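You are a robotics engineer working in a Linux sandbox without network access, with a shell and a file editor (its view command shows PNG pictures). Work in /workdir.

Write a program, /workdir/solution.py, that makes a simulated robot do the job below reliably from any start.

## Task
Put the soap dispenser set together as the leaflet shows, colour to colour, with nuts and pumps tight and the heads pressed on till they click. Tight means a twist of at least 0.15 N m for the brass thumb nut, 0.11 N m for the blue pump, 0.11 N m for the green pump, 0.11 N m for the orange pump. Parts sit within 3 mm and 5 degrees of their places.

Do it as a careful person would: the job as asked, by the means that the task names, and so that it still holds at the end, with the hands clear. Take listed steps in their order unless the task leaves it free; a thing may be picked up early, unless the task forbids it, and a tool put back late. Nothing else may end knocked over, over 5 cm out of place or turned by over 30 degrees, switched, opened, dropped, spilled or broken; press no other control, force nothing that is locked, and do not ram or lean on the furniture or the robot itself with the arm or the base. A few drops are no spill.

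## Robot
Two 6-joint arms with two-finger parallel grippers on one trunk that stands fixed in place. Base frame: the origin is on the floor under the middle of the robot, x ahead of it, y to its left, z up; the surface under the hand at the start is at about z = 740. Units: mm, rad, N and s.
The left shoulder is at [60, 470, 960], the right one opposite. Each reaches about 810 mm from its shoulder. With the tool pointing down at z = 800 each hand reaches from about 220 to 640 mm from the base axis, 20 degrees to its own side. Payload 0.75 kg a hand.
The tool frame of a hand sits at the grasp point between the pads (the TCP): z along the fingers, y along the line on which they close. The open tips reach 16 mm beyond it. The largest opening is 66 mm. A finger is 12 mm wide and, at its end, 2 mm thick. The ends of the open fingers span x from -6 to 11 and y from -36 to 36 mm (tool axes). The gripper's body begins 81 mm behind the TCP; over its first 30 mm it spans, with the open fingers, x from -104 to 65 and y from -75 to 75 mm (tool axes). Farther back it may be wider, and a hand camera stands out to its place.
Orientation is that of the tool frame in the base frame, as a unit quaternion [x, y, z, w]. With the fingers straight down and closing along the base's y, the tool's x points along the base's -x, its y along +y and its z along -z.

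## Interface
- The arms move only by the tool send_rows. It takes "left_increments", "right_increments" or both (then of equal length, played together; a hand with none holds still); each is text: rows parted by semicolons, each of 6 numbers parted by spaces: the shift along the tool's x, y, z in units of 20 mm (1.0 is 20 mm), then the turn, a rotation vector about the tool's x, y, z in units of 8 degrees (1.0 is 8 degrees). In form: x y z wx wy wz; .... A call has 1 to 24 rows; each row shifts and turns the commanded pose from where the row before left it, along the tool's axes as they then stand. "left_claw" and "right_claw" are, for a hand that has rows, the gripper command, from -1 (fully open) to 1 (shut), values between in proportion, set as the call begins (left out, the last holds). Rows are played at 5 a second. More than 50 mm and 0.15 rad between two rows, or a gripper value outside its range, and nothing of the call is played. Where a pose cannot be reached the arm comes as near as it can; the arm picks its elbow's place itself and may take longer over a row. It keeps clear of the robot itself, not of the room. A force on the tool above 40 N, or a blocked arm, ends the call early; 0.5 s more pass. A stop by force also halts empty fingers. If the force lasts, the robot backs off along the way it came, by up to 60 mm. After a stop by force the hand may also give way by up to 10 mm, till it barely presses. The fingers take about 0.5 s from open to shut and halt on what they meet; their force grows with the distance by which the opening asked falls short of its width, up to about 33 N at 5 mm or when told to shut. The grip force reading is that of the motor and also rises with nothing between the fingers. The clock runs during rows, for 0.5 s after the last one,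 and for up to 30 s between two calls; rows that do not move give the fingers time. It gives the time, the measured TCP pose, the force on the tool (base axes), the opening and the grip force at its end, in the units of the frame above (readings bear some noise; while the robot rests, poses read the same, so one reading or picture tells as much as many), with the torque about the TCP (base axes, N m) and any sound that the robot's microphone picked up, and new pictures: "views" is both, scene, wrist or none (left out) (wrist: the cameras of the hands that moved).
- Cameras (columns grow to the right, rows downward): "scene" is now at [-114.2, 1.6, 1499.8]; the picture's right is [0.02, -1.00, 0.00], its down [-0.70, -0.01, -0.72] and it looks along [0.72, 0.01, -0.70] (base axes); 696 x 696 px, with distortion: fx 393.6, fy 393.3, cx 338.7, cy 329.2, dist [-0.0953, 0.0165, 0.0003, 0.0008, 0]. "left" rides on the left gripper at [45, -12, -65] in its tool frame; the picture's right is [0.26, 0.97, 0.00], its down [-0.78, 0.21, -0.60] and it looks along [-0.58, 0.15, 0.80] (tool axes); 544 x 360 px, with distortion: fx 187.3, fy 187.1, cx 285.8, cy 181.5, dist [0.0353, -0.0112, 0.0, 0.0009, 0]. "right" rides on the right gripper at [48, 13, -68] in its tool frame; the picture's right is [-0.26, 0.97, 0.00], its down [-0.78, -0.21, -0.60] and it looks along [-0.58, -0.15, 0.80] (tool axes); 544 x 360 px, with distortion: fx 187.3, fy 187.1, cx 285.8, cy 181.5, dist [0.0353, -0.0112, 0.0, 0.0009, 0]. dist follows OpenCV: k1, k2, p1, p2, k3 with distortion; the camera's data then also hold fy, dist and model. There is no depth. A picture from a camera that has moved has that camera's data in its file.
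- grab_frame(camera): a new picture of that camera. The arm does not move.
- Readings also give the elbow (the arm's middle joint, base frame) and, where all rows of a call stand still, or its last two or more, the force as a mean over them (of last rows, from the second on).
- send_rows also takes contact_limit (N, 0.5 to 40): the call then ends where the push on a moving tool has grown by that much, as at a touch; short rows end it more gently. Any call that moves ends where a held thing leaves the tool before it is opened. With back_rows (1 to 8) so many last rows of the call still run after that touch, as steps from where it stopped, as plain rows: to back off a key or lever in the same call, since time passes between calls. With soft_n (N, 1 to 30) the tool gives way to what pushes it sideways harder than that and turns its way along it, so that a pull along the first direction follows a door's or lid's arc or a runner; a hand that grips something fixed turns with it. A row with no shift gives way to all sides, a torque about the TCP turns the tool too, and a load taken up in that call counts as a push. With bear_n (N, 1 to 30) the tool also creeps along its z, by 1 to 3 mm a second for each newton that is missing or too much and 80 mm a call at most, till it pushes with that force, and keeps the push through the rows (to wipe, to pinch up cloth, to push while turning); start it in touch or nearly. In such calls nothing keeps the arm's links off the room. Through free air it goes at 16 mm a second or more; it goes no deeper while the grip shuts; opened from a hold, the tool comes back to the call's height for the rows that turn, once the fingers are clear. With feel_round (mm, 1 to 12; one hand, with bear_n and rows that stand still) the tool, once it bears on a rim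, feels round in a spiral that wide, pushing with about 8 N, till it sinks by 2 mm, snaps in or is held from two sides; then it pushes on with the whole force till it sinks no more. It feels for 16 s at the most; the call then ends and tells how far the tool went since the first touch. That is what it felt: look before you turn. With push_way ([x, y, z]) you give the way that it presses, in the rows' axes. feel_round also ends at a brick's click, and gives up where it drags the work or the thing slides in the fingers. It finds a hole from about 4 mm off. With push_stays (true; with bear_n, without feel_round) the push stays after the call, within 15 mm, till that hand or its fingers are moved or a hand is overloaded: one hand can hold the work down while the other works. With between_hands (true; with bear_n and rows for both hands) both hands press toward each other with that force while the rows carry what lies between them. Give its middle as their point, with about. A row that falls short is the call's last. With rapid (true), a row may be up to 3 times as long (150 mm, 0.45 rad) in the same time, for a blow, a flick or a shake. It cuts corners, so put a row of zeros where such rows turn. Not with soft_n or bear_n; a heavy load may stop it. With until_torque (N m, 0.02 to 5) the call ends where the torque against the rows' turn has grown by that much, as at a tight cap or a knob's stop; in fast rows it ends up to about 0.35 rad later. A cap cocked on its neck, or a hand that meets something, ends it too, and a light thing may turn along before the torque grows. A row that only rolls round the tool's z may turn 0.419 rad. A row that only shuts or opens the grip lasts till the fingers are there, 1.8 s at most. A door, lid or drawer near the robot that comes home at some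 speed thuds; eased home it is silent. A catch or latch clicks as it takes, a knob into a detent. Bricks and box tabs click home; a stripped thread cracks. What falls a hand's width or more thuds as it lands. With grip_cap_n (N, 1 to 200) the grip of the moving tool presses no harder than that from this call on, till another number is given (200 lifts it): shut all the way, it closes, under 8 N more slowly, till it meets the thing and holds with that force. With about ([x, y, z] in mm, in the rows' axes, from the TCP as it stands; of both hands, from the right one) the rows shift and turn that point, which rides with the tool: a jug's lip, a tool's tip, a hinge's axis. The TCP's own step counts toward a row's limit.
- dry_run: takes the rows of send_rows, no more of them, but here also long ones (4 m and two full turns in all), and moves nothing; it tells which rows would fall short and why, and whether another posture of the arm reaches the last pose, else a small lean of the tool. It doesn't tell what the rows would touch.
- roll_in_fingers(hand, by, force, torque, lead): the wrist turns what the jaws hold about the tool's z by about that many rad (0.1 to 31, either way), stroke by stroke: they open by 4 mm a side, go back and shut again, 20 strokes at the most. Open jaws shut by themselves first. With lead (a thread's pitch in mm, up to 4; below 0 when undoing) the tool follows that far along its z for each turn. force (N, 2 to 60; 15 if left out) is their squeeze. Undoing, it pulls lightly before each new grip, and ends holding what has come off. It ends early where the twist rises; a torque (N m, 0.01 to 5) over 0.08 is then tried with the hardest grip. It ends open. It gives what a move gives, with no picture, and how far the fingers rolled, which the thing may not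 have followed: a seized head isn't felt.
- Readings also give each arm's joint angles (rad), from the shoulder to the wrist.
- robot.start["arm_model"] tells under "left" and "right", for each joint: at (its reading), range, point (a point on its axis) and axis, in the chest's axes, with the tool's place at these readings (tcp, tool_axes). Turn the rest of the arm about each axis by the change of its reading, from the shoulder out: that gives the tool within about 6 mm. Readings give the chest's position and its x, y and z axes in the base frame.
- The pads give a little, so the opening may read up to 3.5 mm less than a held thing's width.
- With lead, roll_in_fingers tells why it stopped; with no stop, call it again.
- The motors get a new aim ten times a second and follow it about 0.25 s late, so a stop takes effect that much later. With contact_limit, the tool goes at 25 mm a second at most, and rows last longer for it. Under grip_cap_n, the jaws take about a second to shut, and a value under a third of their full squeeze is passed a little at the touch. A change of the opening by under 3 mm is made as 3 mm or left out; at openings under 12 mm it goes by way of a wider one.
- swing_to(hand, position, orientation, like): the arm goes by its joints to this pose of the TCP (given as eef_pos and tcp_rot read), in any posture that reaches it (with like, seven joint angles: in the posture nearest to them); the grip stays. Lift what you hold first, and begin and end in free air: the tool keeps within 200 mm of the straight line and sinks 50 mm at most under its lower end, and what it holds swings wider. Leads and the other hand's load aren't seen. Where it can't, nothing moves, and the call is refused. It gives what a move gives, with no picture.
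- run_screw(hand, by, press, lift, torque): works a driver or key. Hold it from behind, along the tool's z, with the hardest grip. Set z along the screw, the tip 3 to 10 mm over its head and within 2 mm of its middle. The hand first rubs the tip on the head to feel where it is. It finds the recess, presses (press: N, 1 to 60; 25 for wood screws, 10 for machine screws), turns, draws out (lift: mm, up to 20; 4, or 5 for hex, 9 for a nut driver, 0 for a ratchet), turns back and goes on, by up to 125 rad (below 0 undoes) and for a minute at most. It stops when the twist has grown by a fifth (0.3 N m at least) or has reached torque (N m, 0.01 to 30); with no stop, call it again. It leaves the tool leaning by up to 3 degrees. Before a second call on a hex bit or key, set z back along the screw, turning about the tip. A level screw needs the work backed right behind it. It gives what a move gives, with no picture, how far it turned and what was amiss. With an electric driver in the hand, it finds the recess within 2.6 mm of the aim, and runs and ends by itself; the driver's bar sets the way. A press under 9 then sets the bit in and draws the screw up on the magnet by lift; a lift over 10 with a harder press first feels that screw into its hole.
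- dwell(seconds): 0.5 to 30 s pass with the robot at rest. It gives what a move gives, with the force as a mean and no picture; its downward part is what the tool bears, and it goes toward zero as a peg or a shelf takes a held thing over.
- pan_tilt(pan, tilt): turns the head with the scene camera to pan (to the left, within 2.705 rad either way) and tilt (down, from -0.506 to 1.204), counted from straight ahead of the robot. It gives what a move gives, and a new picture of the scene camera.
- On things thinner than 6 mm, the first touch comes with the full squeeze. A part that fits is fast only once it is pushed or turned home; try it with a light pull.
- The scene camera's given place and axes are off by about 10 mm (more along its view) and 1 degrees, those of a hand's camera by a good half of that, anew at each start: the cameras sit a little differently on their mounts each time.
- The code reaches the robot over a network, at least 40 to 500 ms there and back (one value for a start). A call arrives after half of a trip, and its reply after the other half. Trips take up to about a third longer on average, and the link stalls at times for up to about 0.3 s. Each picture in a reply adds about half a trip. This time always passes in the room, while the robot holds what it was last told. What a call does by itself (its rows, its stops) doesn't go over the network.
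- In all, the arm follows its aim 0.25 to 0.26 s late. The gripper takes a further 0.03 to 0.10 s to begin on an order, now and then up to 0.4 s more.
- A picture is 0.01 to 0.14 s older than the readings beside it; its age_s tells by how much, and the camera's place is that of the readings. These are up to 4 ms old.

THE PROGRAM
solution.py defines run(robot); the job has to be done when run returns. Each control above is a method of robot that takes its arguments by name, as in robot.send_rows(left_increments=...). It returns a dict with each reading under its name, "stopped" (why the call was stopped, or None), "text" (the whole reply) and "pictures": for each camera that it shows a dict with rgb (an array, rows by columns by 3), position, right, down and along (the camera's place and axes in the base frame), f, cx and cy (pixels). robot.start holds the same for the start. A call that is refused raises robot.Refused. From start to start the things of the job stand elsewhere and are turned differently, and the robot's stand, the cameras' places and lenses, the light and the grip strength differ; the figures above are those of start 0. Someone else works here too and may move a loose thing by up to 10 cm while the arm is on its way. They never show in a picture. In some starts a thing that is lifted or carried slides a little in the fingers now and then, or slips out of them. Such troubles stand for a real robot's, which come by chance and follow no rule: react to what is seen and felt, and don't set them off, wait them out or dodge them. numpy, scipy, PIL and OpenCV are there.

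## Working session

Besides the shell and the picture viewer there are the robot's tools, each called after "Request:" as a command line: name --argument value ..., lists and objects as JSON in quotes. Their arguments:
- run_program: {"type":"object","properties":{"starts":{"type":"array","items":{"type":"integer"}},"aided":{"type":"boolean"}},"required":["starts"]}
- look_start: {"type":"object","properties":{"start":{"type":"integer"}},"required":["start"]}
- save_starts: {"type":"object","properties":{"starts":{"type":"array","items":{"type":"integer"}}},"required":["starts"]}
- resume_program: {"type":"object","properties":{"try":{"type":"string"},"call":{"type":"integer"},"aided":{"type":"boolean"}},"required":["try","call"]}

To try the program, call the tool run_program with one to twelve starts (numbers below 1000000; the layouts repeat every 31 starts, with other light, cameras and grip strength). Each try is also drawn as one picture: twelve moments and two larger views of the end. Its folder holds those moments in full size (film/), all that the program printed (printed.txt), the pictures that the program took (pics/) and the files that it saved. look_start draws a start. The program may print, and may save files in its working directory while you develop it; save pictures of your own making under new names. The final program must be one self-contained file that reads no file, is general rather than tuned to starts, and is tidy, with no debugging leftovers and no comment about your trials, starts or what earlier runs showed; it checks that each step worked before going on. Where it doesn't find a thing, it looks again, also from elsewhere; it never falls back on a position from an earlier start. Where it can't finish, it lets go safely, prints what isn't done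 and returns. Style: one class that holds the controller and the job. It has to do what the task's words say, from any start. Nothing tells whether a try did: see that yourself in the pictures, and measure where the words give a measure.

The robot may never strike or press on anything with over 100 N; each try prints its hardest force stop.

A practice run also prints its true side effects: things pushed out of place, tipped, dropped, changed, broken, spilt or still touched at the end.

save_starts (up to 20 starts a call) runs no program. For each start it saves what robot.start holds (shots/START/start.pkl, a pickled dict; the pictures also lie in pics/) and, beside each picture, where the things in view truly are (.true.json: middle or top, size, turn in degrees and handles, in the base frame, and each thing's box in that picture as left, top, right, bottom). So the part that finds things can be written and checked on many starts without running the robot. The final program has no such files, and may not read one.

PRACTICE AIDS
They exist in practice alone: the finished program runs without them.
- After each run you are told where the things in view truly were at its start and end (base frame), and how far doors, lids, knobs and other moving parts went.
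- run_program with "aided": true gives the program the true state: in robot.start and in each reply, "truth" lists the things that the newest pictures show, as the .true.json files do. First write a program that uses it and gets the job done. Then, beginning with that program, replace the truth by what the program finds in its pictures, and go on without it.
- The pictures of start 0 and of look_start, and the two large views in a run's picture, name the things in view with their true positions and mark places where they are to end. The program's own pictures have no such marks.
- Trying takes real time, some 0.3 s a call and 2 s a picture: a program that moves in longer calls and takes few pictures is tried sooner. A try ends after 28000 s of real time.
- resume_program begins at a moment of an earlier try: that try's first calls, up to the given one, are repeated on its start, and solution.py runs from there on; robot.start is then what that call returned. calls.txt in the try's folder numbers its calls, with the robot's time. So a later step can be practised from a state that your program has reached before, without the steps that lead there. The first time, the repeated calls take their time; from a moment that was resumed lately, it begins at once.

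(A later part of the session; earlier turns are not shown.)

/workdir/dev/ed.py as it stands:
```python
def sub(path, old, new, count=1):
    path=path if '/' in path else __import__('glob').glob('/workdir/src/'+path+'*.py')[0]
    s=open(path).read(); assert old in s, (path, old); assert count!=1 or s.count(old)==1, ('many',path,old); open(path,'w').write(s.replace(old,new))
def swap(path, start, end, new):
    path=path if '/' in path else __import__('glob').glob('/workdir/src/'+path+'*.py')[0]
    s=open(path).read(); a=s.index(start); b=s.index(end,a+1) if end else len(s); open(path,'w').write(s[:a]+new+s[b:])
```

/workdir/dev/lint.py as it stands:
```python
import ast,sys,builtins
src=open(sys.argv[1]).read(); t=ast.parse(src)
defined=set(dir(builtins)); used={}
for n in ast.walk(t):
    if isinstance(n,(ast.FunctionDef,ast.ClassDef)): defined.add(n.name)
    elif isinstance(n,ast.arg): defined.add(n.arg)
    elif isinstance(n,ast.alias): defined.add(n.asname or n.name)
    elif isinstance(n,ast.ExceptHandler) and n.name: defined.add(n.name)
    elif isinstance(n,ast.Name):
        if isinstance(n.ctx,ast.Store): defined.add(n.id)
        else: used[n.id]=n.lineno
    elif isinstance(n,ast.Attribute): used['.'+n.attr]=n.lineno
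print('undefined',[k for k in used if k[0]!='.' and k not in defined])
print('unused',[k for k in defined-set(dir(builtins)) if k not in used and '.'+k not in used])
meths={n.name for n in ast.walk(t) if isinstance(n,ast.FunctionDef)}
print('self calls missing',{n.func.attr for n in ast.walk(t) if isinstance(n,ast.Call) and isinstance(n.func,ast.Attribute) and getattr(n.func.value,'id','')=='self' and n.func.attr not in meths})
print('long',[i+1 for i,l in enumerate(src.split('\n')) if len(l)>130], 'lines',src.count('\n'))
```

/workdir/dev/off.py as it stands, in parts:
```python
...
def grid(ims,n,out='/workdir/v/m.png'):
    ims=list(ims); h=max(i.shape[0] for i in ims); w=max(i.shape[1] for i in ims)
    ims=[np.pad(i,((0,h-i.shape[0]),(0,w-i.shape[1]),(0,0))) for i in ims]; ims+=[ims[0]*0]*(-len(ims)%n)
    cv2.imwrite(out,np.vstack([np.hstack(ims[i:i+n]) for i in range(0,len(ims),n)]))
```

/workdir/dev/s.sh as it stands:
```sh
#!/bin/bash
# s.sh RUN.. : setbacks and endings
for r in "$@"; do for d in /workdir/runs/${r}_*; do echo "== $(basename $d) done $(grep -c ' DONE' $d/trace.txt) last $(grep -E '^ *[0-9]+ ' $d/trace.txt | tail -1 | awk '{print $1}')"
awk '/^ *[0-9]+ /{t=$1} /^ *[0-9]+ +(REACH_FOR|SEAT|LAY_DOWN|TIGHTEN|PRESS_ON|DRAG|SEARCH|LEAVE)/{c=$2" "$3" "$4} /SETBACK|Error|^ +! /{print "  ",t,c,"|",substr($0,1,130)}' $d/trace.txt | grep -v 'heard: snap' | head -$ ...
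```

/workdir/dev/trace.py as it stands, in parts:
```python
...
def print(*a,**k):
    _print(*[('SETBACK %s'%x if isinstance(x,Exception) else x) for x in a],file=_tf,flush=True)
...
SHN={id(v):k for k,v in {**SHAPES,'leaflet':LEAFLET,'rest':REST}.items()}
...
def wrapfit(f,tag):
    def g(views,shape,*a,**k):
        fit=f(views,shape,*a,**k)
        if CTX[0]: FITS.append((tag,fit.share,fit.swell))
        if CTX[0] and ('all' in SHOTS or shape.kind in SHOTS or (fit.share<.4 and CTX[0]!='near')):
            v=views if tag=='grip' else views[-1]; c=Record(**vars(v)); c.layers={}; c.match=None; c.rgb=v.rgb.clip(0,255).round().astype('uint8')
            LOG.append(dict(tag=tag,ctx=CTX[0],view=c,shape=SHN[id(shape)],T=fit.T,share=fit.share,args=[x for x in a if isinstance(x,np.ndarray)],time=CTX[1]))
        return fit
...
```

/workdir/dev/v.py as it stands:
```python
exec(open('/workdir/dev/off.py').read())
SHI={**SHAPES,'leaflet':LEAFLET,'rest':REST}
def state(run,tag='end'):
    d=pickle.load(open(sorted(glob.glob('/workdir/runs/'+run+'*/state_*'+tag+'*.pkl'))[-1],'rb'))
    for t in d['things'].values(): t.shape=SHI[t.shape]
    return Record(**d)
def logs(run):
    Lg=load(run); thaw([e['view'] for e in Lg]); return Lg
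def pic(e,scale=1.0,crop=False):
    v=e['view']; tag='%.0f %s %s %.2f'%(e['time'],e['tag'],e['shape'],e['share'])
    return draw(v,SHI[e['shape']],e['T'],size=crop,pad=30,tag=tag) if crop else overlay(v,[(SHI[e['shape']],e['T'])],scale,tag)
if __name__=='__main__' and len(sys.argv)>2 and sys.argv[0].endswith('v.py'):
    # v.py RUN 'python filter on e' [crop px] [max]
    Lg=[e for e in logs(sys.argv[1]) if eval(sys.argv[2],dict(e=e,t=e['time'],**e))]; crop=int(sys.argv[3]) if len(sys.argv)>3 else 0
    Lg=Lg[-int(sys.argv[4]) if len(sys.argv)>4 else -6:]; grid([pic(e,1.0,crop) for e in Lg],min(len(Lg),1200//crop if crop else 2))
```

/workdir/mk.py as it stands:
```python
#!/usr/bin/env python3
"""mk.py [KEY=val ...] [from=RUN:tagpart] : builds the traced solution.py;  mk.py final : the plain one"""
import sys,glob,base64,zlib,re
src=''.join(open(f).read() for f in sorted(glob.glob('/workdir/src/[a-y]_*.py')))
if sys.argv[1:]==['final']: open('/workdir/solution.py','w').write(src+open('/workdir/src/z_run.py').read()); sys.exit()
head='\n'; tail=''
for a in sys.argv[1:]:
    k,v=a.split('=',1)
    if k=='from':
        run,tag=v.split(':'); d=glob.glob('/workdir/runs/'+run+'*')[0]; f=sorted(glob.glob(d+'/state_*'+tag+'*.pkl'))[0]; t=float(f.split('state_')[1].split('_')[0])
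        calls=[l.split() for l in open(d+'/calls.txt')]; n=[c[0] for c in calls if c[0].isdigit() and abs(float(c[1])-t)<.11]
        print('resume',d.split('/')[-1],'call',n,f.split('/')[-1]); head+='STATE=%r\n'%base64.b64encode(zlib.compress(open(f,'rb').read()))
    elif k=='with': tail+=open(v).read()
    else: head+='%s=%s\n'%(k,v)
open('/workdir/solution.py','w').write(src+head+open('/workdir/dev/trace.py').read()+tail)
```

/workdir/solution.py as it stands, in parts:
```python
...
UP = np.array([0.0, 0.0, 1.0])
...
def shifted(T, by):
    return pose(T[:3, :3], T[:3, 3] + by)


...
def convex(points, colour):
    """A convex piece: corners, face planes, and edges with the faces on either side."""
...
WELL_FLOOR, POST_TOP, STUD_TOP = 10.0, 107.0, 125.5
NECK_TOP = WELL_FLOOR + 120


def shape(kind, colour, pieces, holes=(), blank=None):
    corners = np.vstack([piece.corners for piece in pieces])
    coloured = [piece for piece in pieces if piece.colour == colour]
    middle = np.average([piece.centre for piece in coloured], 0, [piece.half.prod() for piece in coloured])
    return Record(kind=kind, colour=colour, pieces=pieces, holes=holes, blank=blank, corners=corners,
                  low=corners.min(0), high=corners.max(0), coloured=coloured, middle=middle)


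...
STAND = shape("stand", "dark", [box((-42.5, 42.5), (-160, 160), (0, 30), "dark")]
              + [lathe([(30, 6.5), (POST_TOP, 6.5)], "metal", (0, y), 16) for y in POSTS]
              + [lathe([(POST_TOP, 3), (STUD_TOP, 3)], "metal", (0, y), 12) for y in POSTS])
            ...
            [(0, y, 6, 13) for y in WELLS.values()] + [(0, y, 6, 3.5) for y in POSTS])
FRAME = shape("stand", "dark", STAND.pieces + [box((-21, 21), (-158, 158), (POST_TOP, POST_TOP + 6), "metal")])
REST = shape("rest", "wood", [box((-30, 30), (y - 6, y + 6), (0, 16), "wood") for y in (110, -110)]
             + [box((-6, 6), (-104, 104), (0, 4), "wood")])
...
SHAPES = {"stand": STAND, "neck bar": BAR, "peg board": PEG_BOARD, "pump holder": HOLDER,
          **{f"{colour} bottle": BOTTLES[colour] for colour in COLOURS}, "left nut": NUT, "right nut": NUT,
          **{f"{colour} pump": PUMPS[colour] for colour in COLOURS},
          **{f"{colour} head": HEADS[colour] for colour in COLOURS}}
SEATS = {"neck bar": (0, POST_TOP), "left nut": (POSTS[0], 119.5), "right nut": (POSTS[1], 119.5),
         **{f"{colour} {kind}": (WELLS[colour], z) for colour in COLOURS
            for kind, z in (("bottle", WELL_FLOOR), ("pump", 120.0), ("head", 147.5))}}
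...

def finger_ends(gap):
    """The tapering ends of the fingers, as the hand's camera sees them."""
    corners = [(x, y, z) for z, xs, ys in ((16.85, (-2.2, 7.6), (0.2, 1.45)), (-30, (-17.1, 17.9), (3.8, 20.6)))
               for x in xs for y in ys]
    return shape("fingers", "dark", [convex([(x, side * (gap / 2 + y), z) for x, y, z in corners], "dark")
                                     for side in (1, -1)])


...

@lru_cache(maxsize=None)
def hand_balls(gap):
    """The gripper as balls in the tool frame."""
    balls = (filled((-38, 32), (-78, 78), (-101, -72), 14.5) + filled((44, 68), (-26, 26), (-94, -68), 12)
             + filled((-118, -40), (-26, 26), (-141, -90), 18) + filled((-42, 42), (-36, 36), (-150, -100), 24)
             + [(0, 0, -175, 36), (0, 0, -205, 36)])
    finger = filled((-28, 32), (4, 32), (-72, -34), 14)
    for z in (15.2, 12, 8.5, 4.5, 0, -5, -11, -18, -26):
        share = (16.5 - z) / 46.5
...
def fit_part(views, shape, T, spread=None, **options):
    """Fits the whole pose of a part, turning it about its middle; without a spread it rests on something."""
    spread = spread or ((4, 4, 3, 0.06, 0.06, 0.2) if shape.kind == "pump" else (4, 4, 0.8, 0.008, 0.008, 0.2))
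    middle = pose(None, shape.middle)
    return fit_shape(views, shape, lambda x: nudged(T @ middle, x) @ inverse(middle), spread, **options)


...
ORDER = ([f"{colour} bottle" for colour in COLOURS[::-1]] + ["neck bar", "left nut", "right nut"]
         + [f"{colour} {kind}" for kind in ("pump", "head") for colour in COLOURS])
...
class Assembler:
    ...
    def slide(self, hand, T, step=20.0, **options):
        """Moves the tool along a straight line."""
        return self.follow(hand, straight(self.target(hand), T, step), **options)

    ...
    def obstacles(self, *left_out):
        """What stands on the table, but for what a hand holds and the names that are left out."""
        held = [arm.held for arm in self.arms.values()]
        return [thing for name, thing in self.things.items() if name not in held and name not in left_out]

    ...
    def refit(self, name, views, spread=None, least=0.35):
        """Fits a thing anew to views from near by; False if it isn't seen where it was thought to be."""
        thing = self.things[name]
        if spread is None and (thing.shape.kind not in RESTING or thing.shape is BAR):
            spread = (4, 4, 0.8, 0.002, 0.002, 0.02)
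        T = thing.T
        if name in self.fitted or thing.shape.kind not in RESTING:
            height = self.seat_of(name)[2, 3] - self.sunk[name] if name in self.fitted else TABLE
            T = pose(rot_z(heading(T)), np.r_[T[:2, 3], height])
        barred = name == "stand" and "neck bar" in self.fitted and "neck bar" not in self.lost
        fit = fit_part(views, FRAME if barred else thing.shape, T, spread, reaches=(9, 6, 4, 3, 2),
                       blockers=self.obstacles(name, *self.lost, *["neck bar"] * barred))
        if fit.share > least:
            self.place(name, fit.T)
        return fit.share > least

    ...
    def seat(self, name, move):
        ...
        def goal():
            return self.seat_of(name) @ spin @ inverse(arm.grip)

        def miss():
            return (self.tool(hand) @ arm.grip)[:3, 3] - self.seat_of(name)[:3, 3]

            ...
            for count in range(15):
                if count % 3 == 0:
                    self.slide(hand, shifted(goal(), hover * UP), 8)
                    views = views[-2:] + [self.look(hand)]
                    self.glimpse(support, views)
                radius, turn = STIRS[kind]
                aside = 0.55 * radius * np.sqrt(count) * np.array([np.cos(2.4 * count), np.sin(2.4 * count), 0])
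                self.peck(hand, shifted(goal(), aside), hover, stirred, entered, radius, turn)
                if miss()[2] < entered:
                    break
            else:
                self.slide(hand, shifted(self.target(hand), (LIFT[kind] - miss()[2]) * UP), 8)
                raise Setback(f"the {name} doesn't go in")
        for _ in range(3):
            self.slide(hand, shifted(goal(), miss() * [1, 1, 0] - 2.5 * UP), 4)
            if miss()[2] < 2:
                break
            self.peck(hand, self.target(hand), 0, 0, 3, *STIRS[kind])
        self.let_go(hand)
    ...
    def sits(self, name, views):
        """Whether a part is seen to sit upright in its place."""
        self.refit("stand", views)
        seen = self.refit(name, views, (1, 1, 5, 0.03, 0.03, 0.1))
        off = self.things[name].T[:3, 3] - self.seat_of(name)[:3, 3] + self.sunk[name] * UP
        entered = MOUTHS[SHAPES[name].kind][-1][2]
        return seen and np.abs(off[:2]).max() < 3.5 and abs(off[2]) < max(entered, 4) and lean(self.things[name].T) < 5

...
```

```bash
cd /workdir && for s in 35 36; do sed -n '/REACH_FOR neck bar/,/DONE neck bar/p' runs/048_start$s/trace.txt | cut -c1-140; done; grep -c . runs/048_start3[56]/calls.txt
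```

```text
 466 REACH_FOR neck bar left c2 w42 tilt12 e1.85
 473  refit neck bar 0.97/0.1 d [ 0.3 -1.5  0.7] err [ 3.6 -1.8  0.3] l0/0
 476  refit neck bar 0.99/0.1 d [-0.2 -0.   0. ] err [ 3.4 -1.8  0.3] l0/0
 476  refit orange pump 0.83/-0.4 d [ 0.5 -2.9 -0.8] err [ 3.  -4.  -0.3] l88/88
 476  refit rest 0.57/-0.2 d [ 0.2 -8.9  0.7] err [ 2.5 -5.1  0.5] l0/0
 482 grip 0.97/0.1 gap 41.5 d [-0.2 -0.1 -0.3] [ 0.  0. -0.] err [ 3.3 -1.9  0.7] l0/0
 486 grip 0.93/0.1 gap 41.5 d [-0.   0.   0.1] [ 0. -0. -0.] err [ 3.4 -1.6  0.6] l0/0
 486 SEAT neck bar left c1 w42 tilt12 e1.09
 490  grip 0.78/0.2 gap 41.5 d [-0.   0.   0.1] [ 0.  0. -0.] err [ 4.  -1.4  0.1] l0/0
 490  PEEK left stand
 494   grip 0.73/0.2 gap 41.5 d [-0.1 -0.   0. ] [-0. -0.  0.] err [ 3.9 -1.3 -0.4] l1/1
 496  refit stand 0.46/0.2 d [ 0.2  3.2 -0.1] err [ 3.1  2.6 -0.5] l0/0
 499  grip 0.78/0.1 gap 41.5 d [ 0.6 -0.3 -1. ] [ 0.  0. -0.] err [ 3.1 -0.4  1.2] l0/0
 499  refit stand 0.49/0.3 d [0.1 1.6 0.1] err [ 3.2  4.2 -0.4] l0/0
 504  peck [ 3.9 -3.7 19.1]
 510  peck [ 3.9 -4.3 19.5]
 516  peck [ 0.2 -3.8  7.5]
 519  grip 0.74/0.0 gap 41.5 d [ 0.1 -0.1 -2. ] [ 2.  4. -1.] err [ 2.9 -0.   0.9] l4/4
 519  refit stand 0.48/0.3 d [0.  0.3 0.1] err [ 3.3  4.5 -0.2] l0/0
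 524  peck [ 5.6 -4.9 21.3]
 530  peck [ 3.9 -5.1 19.7]
 536  peck [ 6.5 -7.3 19.4]
 539  grip 0.73/0.2 gap 41.5 d [-1.3  0.4 -0.2] [2. 2. 0.] err [ 3.8 -1.1 -0.5] l2/2
 539  refit stand 0.57/0.0 d [-0.1  0.  -0. ] err [ 3.2  4.5 -0.2] l0/0
 544  peck [ 4.6 -5.4 20.2]
 550  peck [-0.8 -4.7  5.3]
 555  LEAVE left neck bar
 560   refit stand 0.74/0.1 d [ 0.5 -5.5  0.6] err [ 4.1 -0.9  0.4] l0/0
 560   refit neck bar 0.70/-0.0 d [ 0.  -1.1  0.2] err [ 3.4 -1.   0.8] l0/0
 560 DONE neck bar [  1.  -1. 110.] yaw 0.0 tilt 0 stand [518.0, 150.0] -90.0 real 1090
 357 REACH_FOR neck bar left c3 w42 tilt15 e2.07
 363  refit neck bar 0.86/0.1 d [-0.3 -0.2  0.7] err [0.1 1.6 0.6] l0/0
 366  refit neck bar 0.86/0.1 d [-0.1 -0.1 -0.1] err [0.  1.6 0.5] l0/0
 366  refit rest 0.48/-0.4 d [ 0.4 -4.8  0.3] err [ 0.7 -3.   0.2] l0/0
 371 grip 0.67/0.1 gap 41.5 d [-1.  -0.   0.1] [ 0. -0.  0.] err [0.6 1.7 0.6] l0/0
 375 grip 0.72/0.3 gap 41.5 d [-0.2  0.1  0.5] [-0. -0.  0.] err [ 0.8  1.9 -0.2] l0/0
 375 SEAT neck bar left c1 w42 tilt15 e1.01
 382  grip 0.74/0.2 gap 41.5 d [ 0.8 -0.5 -1.6] [ 0.  0. -0.] err [0.5 3.  1.8] l0/0
 382  PEEK left stand
 385   grip 0.90/0.2 gap 41.5 d [-0.7  0.4  1.2] [-0. -0.  0.] err [1.2 2.2 0.9] l0/0
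 388  refit stand 0.38/0.2 d [ 0.3 -0.1  0.5] err [ 1.4  2.9 -0.3] l0/0
 391  grip 0.64/0.2 gap 41.5 d [ 0.  -0.  -0.1] [ 0. -0. -0.] err [1.2 1.9 0.4] l0/0
 391  refit stand 0.86/0.2 d [-0.3  0.2  0.3] err [1.2 3.  0. ] l0/0
 396  peck [-1.4 -0.5  4.1]
 401  LEAVE left neck bar
 406   refit stand 0.93/0.3 d [ 0.  -1.4  0.9] err [1.4 1.6 0.9] l0/0
 406   refit neck bar 0.93/0.1 d [-0.1 -0.2  0.7] err [0.6 2.3 1.9] l1/0
 406 DONE neck bar [  1.  -1. 110.] yaw 0.0 tilt 0 stand [468.0, 50.0] -90.0 real 943
runs/048_start35/calls.txt:492
runs/048_start36/calls.txt:373
```

```bash
cd /workdir && cat > /tmp/e3.py <<'E'
exec(open('/workdir/dev/ed.py').read())
swap('b_shapes','FRAME = shape','REST = shape','')
sub('b_shapes','NECK_TOP = WELL_FLOOR + 120\n','')
sub('b_shapes','''def finger_ends(gap):''','''@lru_cache(maxsize=None)
def stand_with(*names):
    """The stand with parts in their seats, as one shape."""
    return shape("stand", "dark", STAND.pieces + [convex(piece.corners + (0, *SEATS[name]), piece.colour)
                                                  for name in names for piece in SHAPES[name].pieces])


def finger_ends(gap):''')
swap('g_handling','        barred = name ==','        if fit.share > least','''        parts = [part for part in ORDER[:4] if name == "stand" and part in self.fitted and part not in self.lost]
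        fit = fit_part(views, stand_with(*parts) if parts else thing.shape, T, spread, reaches=(9, 6, 4, 3, 2),
                       blockers=self.obstacles(name, *self.lost, *parts))
''')
sub('g_handling','abs(off[2]) < max(entered, 4)','-8 < off[2] < max(entered, 4)')
sub('g_handling','''                if miss()[2] < entered:
                    break
''','''                if entered < miss()[2] < stirred:
                    self.slide(hand, shifted(goal(), miss() * [1, 1, 0] + (entered - 5) * UP), 4)
                if miss()[2] < entered:
                    break
''')
sub('dev/trace.py',"shape=SHN[id(shape)],T=fit.T","shape=SHN.get(id(shape),'stand'),T=fit.T")
E
python /tmp/e3.py; ./mk.py final && python dev/lint.py solution.py; ./mk.py TRIES=6; python - <<'E'
exec(open('/workdir/dev/v.py').read().split("if __name__")[0])
L=[e for e in logs('047_start3') if e['shape']=='stand']
for e in L[:3]:
    t=time.time(); f=fit_part([e['view']],stand_with(*ORDER[:3]),e['T'],(4,4,.8,.002,.002,.02),reaches=(9,6,4,3,2)); print(e['time'],e['share'],f.share,f.x,time.time()-t)
E
rm -rf runs/0[0-2]*/pics runs/03*/pics runs/04[0-6]*/pics; du -sh runs
```

```text
undefined []
unused ['_', 'run', '__init__']
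self calls missing set()
long [1778] lines 2205
399.4 0.0 0.0 [0. 0. 0. 0. 0. 0.] 0.2259225845336914
455.8 0.0 0.0 [0. 0. 0. 0. 0. 0.] 0.11445045471191406
518.1 0.0 0.0 [0. 0. 0. 0. 0. 0.] 0.11355853080749512
2.3G	runs
```

Request:
run_program --starts '[40,37,31,33,34,38,43,32]' --aided true

```text
start 40: the program ran to its end; ended at 1745 s after 954 calls; force stops 0; side effects: none; picture: runs/049_start40/film.png
truly, at the start (base frame, mm): neck bar middle [315.0, 107.0, 759.0], turned -90.0 degrees; blue dispenser bottle middle [219.0, 492.0, 800.0], turned 68.0 degrees; green dispenser bottle middle [237.0, 324.0, 800.0], turned -26.0 degrees; orange dispenser bottle middle [324.0, 446.0, 800.0], turned 67.0 degrees; brass thumb nut middle [316.0, 330.0, 748.0], turned 111.0 degrees; brass thumb nut middle [204.0, 83.0, 748.0], turned 166.0 degrees; blue pump middle [533.0, -161.0, 754.0], turned -134.0 degrees; blue pump head middle [511.0, -283.0, 751.0], turned -179.0 degrees; green pump middle [524.0, -17.0, 754.0], turned 52.0 degrees; green pump head middle [411.0, -438.0, 751.0], turned 101.0 degrees; orange pump middle [393.0, -189.0, 754.0], turned 69.0 degrees; orange pump head middle [321.0, -392.0, 751.0], turned -29.0 degrees; peg board middle [298.0, -260.0, 752.0], turned -90.0 degrees; pump holder middle [438.0, -270.0, 794.0], turned -90.0 degrees; dispenser stand middle [418.0, 50.0, 803.0], turned -90.0 degrees; bar rest middle [315.0, 107.0, 748.0], turned -90.0 degrees
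truly, at the end (base frame, mm): neck bar middle [418.0, 51.0, 850.0], turned 90.0 degrees; blue dispenser bottle middle [417.0, 137.0, 810.0], turned 92.0 degrees; green dispenser bottle middle [417.0, 51.0, 810.0], turned -87.0 degrees; orange dispenser bottle middle [418.0, -34.0, 810.0], turned -90.0 degrees; brass thumb nut middle [415.0, 195.0, 862.0], turned 132.0 degrees; brass thumb nut middle [418.0, -91.0, 862.0], turned 70.0 degrees; blue pump middle [417.0, 137.0, 826.0], turned 21.0 degrees; green pump middle [524.0, -17.0, 754.0], turned 52.0 degrees; green pump head middle [411.0, -438.0, 751.0], turned 101.0 degrees; orange pump middle [393.0, -189.0, 754.0], turned 69.0 degrees; orange pump head middle [321.0, -392.0, 751.0], turned -29.0 degrees
6 done; real 1830

start 37: the program ran to its end; ended at 2529 s after 1196 calls; force stops 0; side effects: none; picture: runs/049_start37/film.png
truly, at the start (base frame, mm): neck bar middle [334.0, 69.0, 759.0], turned -86.0 degrees; blue dispenser bottle middle [412.0, 304.0, 800.0], turned -85.0 degrees; green dispenser bottle middle [597.0, 354.0, 800.0], turned -62.0 degrees; orange dispenser bottle middle [376.0, 394.0, 800.0], turned -82.0 degrees; brass thumb nut middle [652.0, 192.0, 748.0], turned 113.0 degrees; brass thumb nut middle [544.0, 134.0, 748.0], turned 103.0 degrees; blue pump middle [652.0, -145.0, 754.0], turned 57.0 degrees; blue pump head middle [234.0, -230.0, 751.0], turned -16.0 degrees; green pump middle [317.0, -427.0, 754.0], turned 135.0 degrees; green pump head middle [259.0, -402.0, 751.0], turned -20.0 degrees; orange pump middle [491.0, -445.0, 754.0], turned 77.0 degrees; orange pump head middle [381.0, -296.0, 751.0], turned -87.0 degrees; bar rest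 middle [334.0, 69.0, 748.0], turned -86.0 degrees; dispenser stand middle [468.0, 0.0, 803.0], turned -90.0 degrees; peg board middle [337.0, -283.0, 752.0], turned -95.0 degrees
truly, at the end (base frame, mm): neck bar middle [460.0, -2.0, 850.0], turned -93.0 degrees; blue dispenser bottle middle [463.0, 84.0, 810.0], turned -96.0 degrees; green dispenser bottle middle [459.0, -2.0, 810.0], turned -94.0 degrees; orange dispenser bottle middle [453.0, -85.0, 810.0], turned -93.0 degrees; brass thumb nut middle [466.0, 142.0, 862.0], turned 124.0 degrees; brass thumb nut middle [451.0, -144.0, 862.0], turned 114.0 degrees; blue pump middle [463.0, 84.0, 826.0], turned -10.0 degrees; blue pump head middle [256.0, -124.0, 748.0], turned 179.0 degrees; green pump middle [459.0, -2.0, 826.0], turned -2.0 degrees; green pump head middle [256.0, -410.0, 748.0], turned -18.0 degrees; orange pump middle [453.0, -85.0, 826.0], turned -26.0 degrees; orange pump head middle [381.0, -296.0, 751.0], turned -87.0 degrees; pump holder middle [546.0, -358.0, 794.0], turned -98.0 degrees
9 done; real 3093

start 31: the program ran to its end; ended at 633 s after 427 calls; force stops 0; side effects: ds orange is still touched; picture: runs/049_start31/film.png
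truly, at the start (base frame, mm): neck bar middle [389.0, 44.0, 759.0], turned -93.0 degrees; blue dispenser bottle middle [538.0, 517.0, 800.0], turned 118.0 degrees; green dispenser bottle middle [376.0, 280.0, 800.0], turned -103.0 degrees; orange dispenser bottle middle [583.0, 302.0, 800.0], turned 9.0 degrees; brass thumb nut middle [737.0, 486.0, 748.0], turned -136.0 degrees; brass thumb nut middle [388.0, 458.0, 748.0], turned 48.0 degrees; blue pump middle [567.0, -433.0, 754.0], turned -52.0 degrees; blue pump head middle [356.0, -324.0, 751.0], turned -108.0 degrees; green pump middle [696.0, -386.0, 754.0], turned 108.0 degrees; green pump head middle [579.0, -231.0, 751.0], turned -28.0 degrees; orange pump middle [716.0, -273.0, 754.0], turned 82.0 degrees; orange pump head middle [485.0, 56.0, 751.0], turned 49.0 degrees; bar rest middle [389.0, 44.0, 748.0], turned -93.0 degrees; dispenser stand middle [568.0, 50.0, 803.0], turned -90.0 degrees; peg board middle [521.0, -257.0, 752.0], turned -102.0 degrees; pump holder middle [656.0, -296.0, 794.0], turned -102.0 degrees
truly, at the end (base frame, mm): neck bar middle [389.0, 44.0, 759.0], turned -93.0 degrees; blue dispenser bottle middle [538.0, 517.0, 800.0], turned 118.0 degrees; green dispenser bottle middle [376.0, 280.0, 800.0], turned -103.0 degrees; orange dispenser bottle middle [584.0, 304.0, 854.0], turned 6.0 degrees; brass thumb nut middle [737.0, 486.0, 748.0], turned -136.0 degrees; brass thumb nut middle [388.0, 458.0, 748.0], turned 48.0 degrees; blue pump middle [567.0, -433.0, 754.0], turned -52.0 degrees; blue pump head middle [356.0, -324.0, 751.0], turned -108.0 degrees; green pump middle [696.0, -386.0, 754.0], turned 108.0 degrees; green pump head middle [579.0, -231.0,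 751.0], turned -28.0 degrees; orange pump middle [716.0, -273.0, 754.0], turned 82.0 degrees; orange pump head middle [485.0, 56.0, 751.0], turned 49.0 degrees; dispenser stand middle [568.0, 50.0, 803.0], turned -90.0 degrees; leaflet middle [853.0, 173.0, 873.0], turned -83.0 degrees; bar rest middle [389.0, 44.0, 748.0], turned -93.0 degrees
0 done; real 799

start 33: the program ran to its end; ended at 2835 s after 1496 calls; force stops 0; side effects: none; picture: runs/049_start33/film.png
truly, at the start (base frame, mm): neck bar middle [313.0, 50.0, 759.0], turned -90.0 degrees; blue dispenser bottle middle [396.0, 351.0, 800.0], turned 3.0 degrees; green dispenser bottle middle [271.0, 261.0, 800.0], turned -144.0 degrees; orange dispenser bottle middle [270.0, 388.0, 800.0], turned 152.0 degrees; brass thumb nut middle [453.0, 451.0, 748.0], turned -121.0 degrees; brass thumb nut middle [612.0, 96.0, 748.0], turned 17.0 degrees; blue pump middle [545.0, -73.0, 754.0], turned -104.0 degrees; blue pump head middle [264.0, -304.0, 751.0], turned -155.0 degrees; green pump middle [229.0, -151.0, 746.0], turned 72.0 degrees; green pump head middle [408.0, -237.0, 751.0], turned 3.0 degrees; orange pump middle [378.0, -113.0, 755.0], turned -130.0 degrees; orange pump head middle [386.0, 111.0, 751.0], turned -102.0 degrees; peg board middle [348.0, -260.0, 752.0], turned -90.0 degrees; pump holder middle [488.0, -270.0, 794.0], turned -90.0 degrees; bar rest middle [313.0, 50.0, 748.0], turned -90.0 degrees; dispenser stand middle [468.0, 50.0, 803.0], turned -90.0 degrees
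truly, at the end (base frame, mm): neck bar middle [467.0, 50.0, 850.0], turned -90.0 degrees; blue dispenser bottle middle [467.0, 135.0, 810.0], turned -85.0 degrees; green dispenser bottle middle [468.0, 50.0, 810.0], turned -90.0 degrees; orange dispenser bottle middle [469.0, -34.0, 810.0], turned 91.0 degrees; brass thumb nut middle [467.0, 193.0, 862.0], turned -174.0 degrees; brass thumb nut middle [468.0, -93.0, 862.0], turned 6.0 degrees; blue pump middle [467.0, 135.0, 826.0], turned -51.0 degrees; blue pump head middle [455.0, 135.0, 893.0], turned -90.0 degrees; green pump middle [468.0, 50.0, 826.0], turned -4.0 degrees; green pump head middle [484.0, 48.0, 895.0], turned 91.0 degrees; orange pump middle [469.0, -34.0, 826.0], turned 4.0 degrees; orange pump head middle [485.0, 369.0, 748.0], turned 46.0 degrees
10 done; real 3058

start 34: the program ran to its end; ended at 1648 s after 887 calls; force stops 0; side effects: none; picture: runs/049_start34/film.png
truly, at the start (base frame, mm): neck bar middle [359.0, -2.0, 759.0], turned -85.0 degrees; blue dispenser bottle middle [385.0, 362.0, 800.0], turned 165.0 degrees; green dispenser bottle middle [291.0, 230.0, 800.0], turned -59.0 degrees; orange dispenser bottle middle [440.0, 453.0, 800.0], turned 100.0 degrees; brass thumb nut middle [561.0, 63.0, 748.0], turned -33.0 degrees; brass thumb nut middle [682.0, 298.0, 748.0], turned -1.0 degrees; blue pump middle [467.0, -445.0, 754.0], turned 159.0 degrees; blue pump head middle [312.0, -312.0, 751.0], turned 105.0 degrees; green pump middle [244.0, -137.0, 754.0], turned -105.0 degrees; green pump head middle [581.0, -299.0, 751.0], turned 99.0 degrees; orange pump middle [448.0, -371.0, 758.0], turned 114.0 degrees; orange pump head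 middle [358.0, -211.0, 751.0], turned 98.0 degrees; peg board middle [347.0, -324.0, 752.0], turned -88.0 degrees; pump holder middle [490.0, -335.0, 794.0], turned -86.0 degrees; bar rest middle [359.0, -2.0, 748.0], turned -85.0 degrees; dispenser stand middle [468.0, 0.0, 803.0], turned -90.0 degrees
truly, at the end (base frame, mm): neck bar middle [471.0, -1.0, 850.0], turned -91.0 degrees; blue dispenser bottle middle [472.0, 85.0, 810.0], turned 90.0 degrees; green dispenser bottle middle [470.0, 1.0, 810.0], turned -91.0 degrees; orange dispenser bottle middle [469.0, -85.0, 810.0], turned -90.0 degrees; brass thumb nut middle [469.0, -143.0, 862.0], turned -143.0 degrees; brass thumb nut middle [471.0, 143.0, 862.0], turned -45.0 degrees; blue pump middle [472.0, 85.0, 826.0], turned 20.0 degrees; blue pump head middle [312.0, -312.0, 751.0], turned 105.0 degrees; green pump middle [470.0, 1.0, 826.0], turned 2.0 degrees; green pump head middle [581.0, -299.0, 751.0], turned 99.0 degrees; orange pump middle [448.0, -371.0, 758.0], turned 114.0 degrees; orange pump head middle [358.0, -211.0, 751.0], turned 98.0 degrees; pump holder middle [490.0, -335.0, 794.0], turned -86.0 degrees
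7 done; real 1833

start 38: the program ran to its end; ended at 1192 s after 654 calls; force stops 0; side effects: none; picture: runs/049_start38/film.png
truly, at the start (base frame, mm): neck bar middle [306.0, 121.0, 759.0], turned -87.0 degrees; blue dispenser bottle middle [453.0, 447.0, 800.0], turned 136.0 degrees; green dispenser bottle middle [593.0, 78.0, 800.0], turned -62.0 degrees; orange dispenser bottle middle [355.0, 352.0, 800.0], turned -169.0 degrees; brass thumb nut middle [464.0, 348.0, 748.0], turned 1.0 degrees; brass thumb nut middle [619.0, 342.0, 748.0], turned -168.0 degrees; blue pump middle [532.0, -212.0, 754.0], turned -21.0 degrees; blue pump head middle [567.0, -298.0, 751.0], turned 28.0 degrees; green pump middle [478.0, -476.0, 754.0], turned -104.0 degrees; green pump head middle [300.0, -293.0, 763.0], turned -175.0 degrees; orange pump middle [598.0, -20.0, 754.0], turned 0.0 degrees; orange pump head middle [233.0, -28.0, 751.0], turned -170.0 degrees; bar rest middle [306.0, 121.0, 748.0], turned -87.0 degrees; dispenser stand middle [468.0, 50.0, 803.0], turned -90.0 degrees; peg board middle [306.0, -210.0, 752.0], turned -95.0 degrees; pump holder middle [466.0, -324.0, 794.0], turned -79.0 degrees
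truly, at the end (base frame, mm): neck bar middle [464.0, 51.0, 850.0], turned -88.0 degrees; blue dispenser bottle middle [461.0, 137.0, 810.0], turned 90.0 degrees; green dispenser bottle middle [463.0, 51.0, 810.0], turned -85.0 degrees; orange dispenser bottle middle [466.0, -33.0, 810.0], turned -89.0 degrees; brass thumb nut middle [459.0, 195.0, 862.0], turned -168.0 degrees; brass thumb nut middle [536.0, -235.0, 748.0], turned -101.0 degrees; blue pump middle [355.0, -92.0, 754.0], turned -134.0 degrees; blue pump head middle [378.0, -43.0, 751.0], turned 45.0 degrees; green pump middle [478.0, -476.0, 754.0], turned -104.0 degrees; green pump head middle [300.0, -293.0, 763.0], turned -175.0 degrees; orange pump middle [369.0, -353.0, 754.0], turned 90.0 degrees; orange pump head middle [233.0, -28.0, 751.0], turned -170.0 degrees; pump holder middle [465.0, -324.0, 794.0], turned -79.0 degrees
5 done; real 1333

start 43: the program ran to its end; ended at 1366 s after 775 calls; force stops 0; side effects: none; picture: runs/049_start43/film.png
truly, at the start (base frame, mm): neck bar middle [281.0, 126.0, 759.0], turned -95.0 degrees; blue dispenser bottle middle [527.0, 394.0, 800.0], turned 32.0 degrees; green dispenser bottle middle [566.0, 191.0, 800.0], turned 85.0 degrees; orange dispenser bottle middle [298.0, 460.0, 800.0], turned 16.0 degrees; brass thumb nut middle [389.0, -19.0, 748.0], turned -109.0 degrees; brass thumb nut middle [328.0, 372.0, 748.0], turned 106.0 degrees; blue pump middle [547.0, -188.0, 754.0], turned 136.0 degrees; blue pump head middle [583.0, -279.0, 751.0], turned 111.0 degrees; green pump middle [542.0, -88.0, 754.0], turned -113.0 degrees; green pump head middle [299.0, -310.0, 751.0], turned -111.0 degrees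; orange pump middle [572.0, 71.0, 754.0], turned 50.0 degrees; orange pump head middle [311.0, -345.0, 751.0], turned 157.0 degrees; bar rest middle [281.0, 126.0, 748.0], turned -95.0 degrees; dispenser stand middle [468.0, 100.0, 803.0], turned -90.0 degrees; peg board middle [314.0, -156.0, 752.0], turned -114.0 degrees; pump holder middle [488.0, -220.0, 794.0], turned -90.0 degrees
truly, at the end (base frame, mm): neck bar middle [460.0, 101.0, 850.0], turned -88.0 degrees; blue dispenser bottle middle [457.0, 188.0, 810.0], turned 92.0 degrees; green dispenser bottle middle [460.0, 103.0, 810.0], turned 90.0 degrees; orange dispenser bottle middle [464.0, 18.0, 810.0], turned 94.0 degrees; brass thumb nut middle [465.0, -41.0, 862.0], turned -83.0 degrees; brass thumb nut middle [456.0, 245.0, 862.0], turned 6.0 degrees; blue pump middle [331.0, 106.0, 754.0], turned 91.0 degrees; blue pump head middle [583.0, -279.0, 751.0], turned 111.0 degrees; green pump middle [542.0, -88.0, 754.0], turned -113.0 degrees; green pump head middle [299.0, -310.0, 751.0], turned -111.0 degrees; orange pump middle [572.0, 71.0, 754.0], turned 50.0 degrees; orange pump head middle [311.0, -345.0, 751.0], turned 157.0 degrees
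6 done; real 1561

start 32: the program ran to its end; ended at 2570 s after 1191 calls; force stops 0; side effects: none; picture: runs/049_start32/film.png
truly, at the start (base frame, mm): neck bar middle [312.0, 213.0, 759.0], turned -93.0 degrees; blue dispenser bottle middle [466.0, 618.0, 800.0], turned -50.0 degrees; green dispenser bottle middle [600.0, 184.0, 800.0], turned -137.0 degrees; orange dispenser bottle middle [297.0, 453.0, 800.0], turned 111.0 degrees; brass thumb nut middle [384.0, 433.0, 748.0], turned -123.0 degrees; brass thumb nut middle [460.0, 496.0, 748.0], turned -165.0 degrees; blue pump middle [363.0, 80.0, 754.0], turned 106.0 degrees; blue pump head middle [579.0, 6.0, 751.0], turned -129.0 degrees; green pump middle [551.0, -62.0, 754.0], turned -143.0 degrees; green pump head middle [373.0, -166.0, 751.0], turned -20.0 degrees; orange pump middle [430.0, -138.0, 754.0], turned 173.0 degrees; orange pump head middle [363.0, -350.0, 751.0], turned 133.0 degrees; peg board middle [331.0, -98.0, 752.0], turned -93.0 degrees; dispenser stand middle [468.0, 100.0, 803.0], turned -90.0 degrees; pump holder middle [504.0, -235.0, 794.0], turned -92.0 degrees; bar rest middle [312.0, 213.0, 748.0], turned -93.0 degrees
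truly, at the end (base frame, mm): neck bar middle [453.0, 103.0, 850.0], turned -94.0 degrees; blue dispenser bottle middle [458.0, 188.0, 810.0], turned -93.0 degrees; green dispenser bottle middle [452.0, 104.0, 810.0], turned -93.0 degrees; orange dispenser bottle middle [448.0, 19.0, 810.0], turned 85.0 degrees; brass thumb nut middle [443.0, -38.0, 862.0], turned -60.0 degrees; brass thumb nut middle [463.0, 247.0, 862.0], turned 12.0 degrees; blue pump middle [458.0, 188.0, 826.0], turned -9.0 degrees; blue pump head middle [540.0, 358.0, 751.0], turned -179.0 degrees; green pump middle [452.0, 104.0, 826.0], turned 16.0 degrees; green pump head middle [373.0, -166.0, 751.0], turned -20.0 degrees; orange pump middle [448.0, 19.0, 826.0], turned 114.0 degrees; orange pump head middle [363.0, -350.0, 751.0], turned 133.0 degrees
8 done; real 2806
```

```bash
cd /workdir; N=12 dev/s.sh 049 | cut -c1-150; for s in 40 37 31 33 34 38 43 32; do tail -n 1 runs/049_start$s/trace.txt | cut -c1-200; done
```

```text
== 049_start31 done 0 last 633
   276 SEAT orange bottle | SETBACK the stand isn't where it was
   321 SEAT orange bottle | SETBACK the stand isn't where it was
   361 SEAT orange bottle | SETBACK the stand isn't where it was
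   404 SEAT orange bottle | SETBACK the stand isn't where it was
   449 SEAT orange bottle | SETBACK the stand isn't where it was
   494 SEAT orange bottle | SETBACK the stand isn't where it was
   496 SEARCH stand  | SETBACK the orange bottle can't be brought to its place
   517 SEARCH stand  | SETBACK the orange bottle can't be brought to its place
   534 LAY_DOWN left c2 | SETBACK the left arm can't follow its way
   539 LAY_DOWN left c2 | SETBACK the left arm can't follow its way
   543 LAY_DOWN left c2 | SETBACK the left arm can't follow its way
   548 LAY_DOWN left c2 | SETBACK the left arm can't follow its way
== 049_start32 done 8 last 2570
   1558 SEAT blue pump | SETBACK the blue bottle isn't where it was
   1635 SEAT blue pump | SETBACK the blue bottle isn't where it was
   1712 SEAT blue pump | SETBACK the blue bottle isn't where it was
   2445 LEAVE left orange | SETBACK the orange pump doesn't seem to sit right
   2545 TIGHTEN orange pump | SETBACK no hand can turn the orange pump
   2549 TIGHTEN orange pump | SETBACK no hand can turn the orange pump
   2552 TIGHTEN orange pump | SETBACK no hand can turn the orange pump
   2555 TIGHTEN orange pump | SETBACK no hand can turn the orange pump
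   2557 TIGHTEN orange pump | SETBACK no hand can turn the orange pump
   2560 TIGHTEN orange pump | SETBACK no hand can turn the orange pump
   2563 TIGHTEN orange pump | SETBACK no hand can turn the orange pump
== 049_start33 done 10 last 2829
   259 REACH_FOR blue pump | SETBACK the blue pump isn't where it was
   312 REACH_FOR blue pump | SETBACK the blue pump isn't where it was
   1563 REACH_FOR orange pump | SETBACK there is no room to take the orange pump that way
   1780 LEAVE right orange | SETBACK the orange pump doesn't seem to sit right
   1925 LEAVE right orange | SETBACK the orange pump doesn't seem to sit right
   2263 SEAT green head | SETBACK the green head doesn't go in
   2341 SEAT green head | SETBACK the green head doesn't go in
   2420 LEAVE right green | SETBACK the green head doesn't seem to sit right
   2702 SEARCH green head | SETBACK the green head is not to be found
   2804 LAY_DOWN left c6 | SETBACK the orange head isn't where it was
   2822 SEARCH orange head | SETBACK the green head can't be got at
   2826 SEARCH orange head | SETBACK the green head can't be got at
== 049_start34 done 7 last 1642
   398 SEAT neck bar | SETBACK the stand isn't where it was
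   435 SEAT neck bar | SETBACK the stand isn't where it was
   1467 REACH_FOR green pump | SETBACK the left arm can't follow its way
   1544 LEAVE right green | SETBACK the green pump doesn't seem to sit right
   1630 TIGHTEN green pump | SETBACK no hand can turn the green pump
   1633 TIGHTEN green pump | SETBACK no hand can turn the green pump
   1635 TIGHTEN green pump | SETBACK no hand can turn the green pump
   1638 TIGHTEN green pump | SETBACK no hand can turn the green pump
   1640 TIGHTEN green pump | SETBACK no hand can turn the green pump
   1642 TIGHTEN green pump | SETBACK no hand can turn the green pump
== 049_start37 done 9 last 2504
   415 REACH_FOR left nut | SETBACK the left arm stopped: stopped in row 11 (left hand): the held thing left the tool; the commanded pose is now the m
   1611 REACH_FOR green pump | SETBACK the green pump doesn't get tight
   1763 REACH_FOR orange pump | SETBACK the right arm stopped: stopped in row 10 (right hand): the held thing left the tool; the commanded pose is now
   1866 REACH_FOR orange pump | SETBACK the right arm can't follow its way
   1938 REACH_FOR blue head | SETBACK something is in the left hand's way
   1964 REACH_FOR blue head | SETBACK the right arm stopped: out of reach
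   2078 SEAT blue head | SETBACK the blue head doesn't go in
   2157 SEAT blue head | SETBACK the blue head doesn't go in
   2239 SEAT blue head | SETBACK the blue head doesn't go in
   2318 SEAT blue head | SETBACK the blue head doesn't go in
   2396 SEAT blue head | SETBACK the blue head doesn't go in
   2477 SEAT blue head | SETBACK the blue head doesn't go in
== 049_start38 done 5 last 1184
   226 REACH_FOR orange pump | SETBACK the right arm can't follow its way
   911 SEAT right nut | SETBACK the right nut doesn't go in
   940 SEAT right nut |      ! heard: thud
   946 LEAVE left right | SETBACK the right nut doesn't seem to sit right
   1039 REACH_FOR blue pump | SETBACK the blue pump isn't where it was
   1068 REACH_FOR blue pump | SETBACK there is no room to take the blue pump that way
   1120 REACH_FOR blue head | SETBACK the blue head isn't where it was
   1176 LAY_DOWN right c8 | SETBACK the right nut can't be got at
   1180 LAY_DOWN right c8 | SETBACK the right nut can't be got at
   1184 LAY_DOWN right c8 | SETBACK the right nut can't be got at
== 049_start40 done 6 last 1736
   1149 REACH_FOR blue pump | SETBACK the left arm stopped: stopped in row 24 (left hand): the held thing left the tool; the commanded pose is now the
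   1276 LEAVE left blue | SETBACK the blue pump doesn't seem to sit right
   1347 REACH_FOR blue pump | SETBACK the blue pump isn't where it was
   1425 REACH_FOR blue pump | SETBACK the blue pump isn't where it was
   1503 REACH_FOR blue pump | SETBACK the blue pump isn't where it was
   1578 REACH_FOR blue pump | SETBACK the blue pump isn't where it was
   1654 REACH_FOR blue pump | SETBACK the blue pump isn't where it was
   1736 REACH_FOR blue pump | SETBACK the blue pump isn't where it was
== 049_start43 done 6 last 1362
   715 REACH_FOR right nut | SETBACK the right arm can't follow its way
   1015 REACH_FOR blue pump | SETBACK the right arm can't follow its way
   1051 SEAT blue pump | SETBACK the blue bottle isn't where it was
   1099 SEAT blue pump | SETBACK the blue bottle isn't where it was
   1146 SEAT blue pump | SETBACK the blue bottle isn't where it was
   1193 SEAT blue pump | SETBACK the blue bottle isn't where it was
   1246 SEAT blue pump | SETBACK the blue bottle isn't where it was
   1293 SEAT blue pump | SETBACK the blue bottle isn't where it was
   1345 SEAT blue pump | SETBACK the blue bottle isn't where it was
Not done: the blue pump isn't where it was; not fitted: blue pump, green pump, orange pump, blue head, green head, orange head
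Not done: the blue head doesn't go in; not fitted: blue head, green head, orange head
Not done: the orange bottle can't be brought to its place; not fitted: orange bottle, green bottle, blue bottle, neck bar, left nut, right nut, blue pump, green pump, orange pump, blue head, green hea
Not done: the green head can't be got at; not fitted: green head, orange head
Not done: no hand can turn the green pump; not fitted: green pump, orange pump, blue head, green head, orange head
Not done: the right nut can't be got at; not fitted: right nut, blue pump, green pump, orange pump, blue head, green head, orange head
Not done: the blue bottle isn't where it was; not fitted: blue pump, green pump, orange pump, blue head, green head, orange head
Not done: no hand can turn the orange pump; not fitted: orange pump, blue head, green head, orange head
```

```bash
cd /workdir && sed -n '/SEAT orange bottle/,/RECOVER/p' runs/049_start31/trace.txt | head -7 | cut -c1-140; awk '$1>=1040 && $1<=1052' runs/049_start43/trace.txt | cut -c1-140; awk '$1>=1548 && $1<=1559' runs/049_start32/trace.txt | cut -c1-140;  awk '$1>=1335 && $1<=1348' runs/049_start40/trace.txt | cut -c1-140; awk '$1>=390 && $1<=399' runs/049_start34/trace.txt | cut -c1-140; python - <<'E'
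exec(open('/workdir/dev/v.py').read().split("if __name__")[0])
ims=[]
for r,t,s in (('049_start31',276,'stand'),('049_start43',1051,'blue bottle'),('049_start32',1558,'blue bottle'),('049_start40',1347,'blue pump'),('049_start34',398,'stand'),('049_start33',259,'blue pump')):
    e=[e for e in logs(r) if e['shape']==s and abs(e['time']-t)<8]
    if e: ims.append(pic(e[-1]))
    else: print('none',r)
grid(ims,2)
E
```

```text
 259 SEAT orange bottle left c1 w22 tilt70 e1.11
 270  grip 0.40/0.0 gap 20.5 d [ 0. -0.  0.] [ 0. -0.  0.] err [-1.3 -1.6 -0.1] l0/1
 270  refit stand 0.00/0.0 d [0. 0. 0.] err [-1.3 -0.8 -0.3] l0/0
 270  PEEK left stand
 273   grip 0.40/0.0 gap 20.5 d [-0.   0.1 -0. ] [-0.  0.  0.] err [-1.1 -0.8 -0. ] l0/1
 276  refit stand 0.16/-1.4 d [0. 0. 0.] err [-1.3 -0.8 -0.3] l0/0
SETBACK the stand isn't where it was
1043  grip 0.38/-0.1 gap 29.2 d [ 0.4  0.4 -0.6] [-0.  2. -0.] err [-3.5 -3.9 -1.7] l1/1
1043  refit stand 0.00/0.0 d [0. 0. 0.] err [-4.1 -4.2  0.2] l0/0
1043  refit blue bottle 0.00/0.0 d [0. 0. 0.] err [-2.4 -5.4  0.3] l0/0
1043  PEEK right blue bottle
1048   grip 0.39/-0.3 gap 29.2 d [-1.1 -0.1  0.8] [ 0. -1. -0.] err [-2.  -2.1 -1.1] l1/1
1051  refit stand 0.00/0.0 d [0. 0. 0.] err [-4.1 -4.2  0.2] l0/0
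1051  refit blue bottle 0.00/0.0 d [0. 0. 0.] err [-2.4 -5.4  0.3] l0/0
1051 RECOVER
1550  grip 0.32/0.5 gap 28.5 d [-0.2  0.3  0.6] [-0. -0. -0.] err [ 0.2  1.4 -1.7] l0/1
1550  refit stand 0.83/0.3 d [-0.5 -2.4  0.2] err [ 4.1  1.1 -0. ] l0/0
1550  refit blue bottle 0.00/0.0 d [0. 0. 0.] err [3.6 1.8 2.2] l2/0
1550  PEEK left blue bottle
1555   grip 0.50/0.6 gap 28.5 d [ 0.1  0.1 -0.3] [0. 0. 0.] err [ 0.3  1.8 -1.4] l0/1
1558  refit stand 0.75/0.1 d [-0.4  0.7  1.3] err [3.8 1.7 1.2] l0/0
1558  refit blue bottle 0.12/-0.0 d [0. 0. 0.] err [3.5 2.3 3.7] l2/0
1558 RECOVER
1342   refit stand 0.54/0.2 d [-0.  -0.7  0.5] err [ 0.8 -2.  -0.2] l0/0
1342   refit blue pump 0.75/-0.6 d [ 0.2  0.4 -1.1] err [ 0.3 -1.6 -1.1] l0/0
1344   refit stand 0.61/-0.4 d [-0.5  0.8  0.7] err [ 0.3 -1.2  0.5] l0/0
1344   refit blue pump 0.79/-0.8 d [ 0.  -0.5  0.3] err [-0.3 -1.1 -0.1] l0/0
1347  refit blue pump 0.33/-0.3 d [0. 0. 0.] err [-0.1 -0.8 -0.3] l0/0
1347 RECOVER
 393  grip 0.79/0.2 gap 41.4 d [-0.3  0.   0.5] [-0.  0. -0.] err [5.7 1.2 0.2] l0/0
 393  PEEK left stand
 396   grip 0.78/0.2 gap 41.4 d [ 0.  -0.  -0.1] [-0.  0.  0.] err [5.7 1.3 0.1] l0/0
 398  refit stand 0.32/0.3 d [0. 0. 0.] err [ 4.6  1.6 -0.2] l0/0
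 398 RECOVER
none 049_start43
none 049_start32
```

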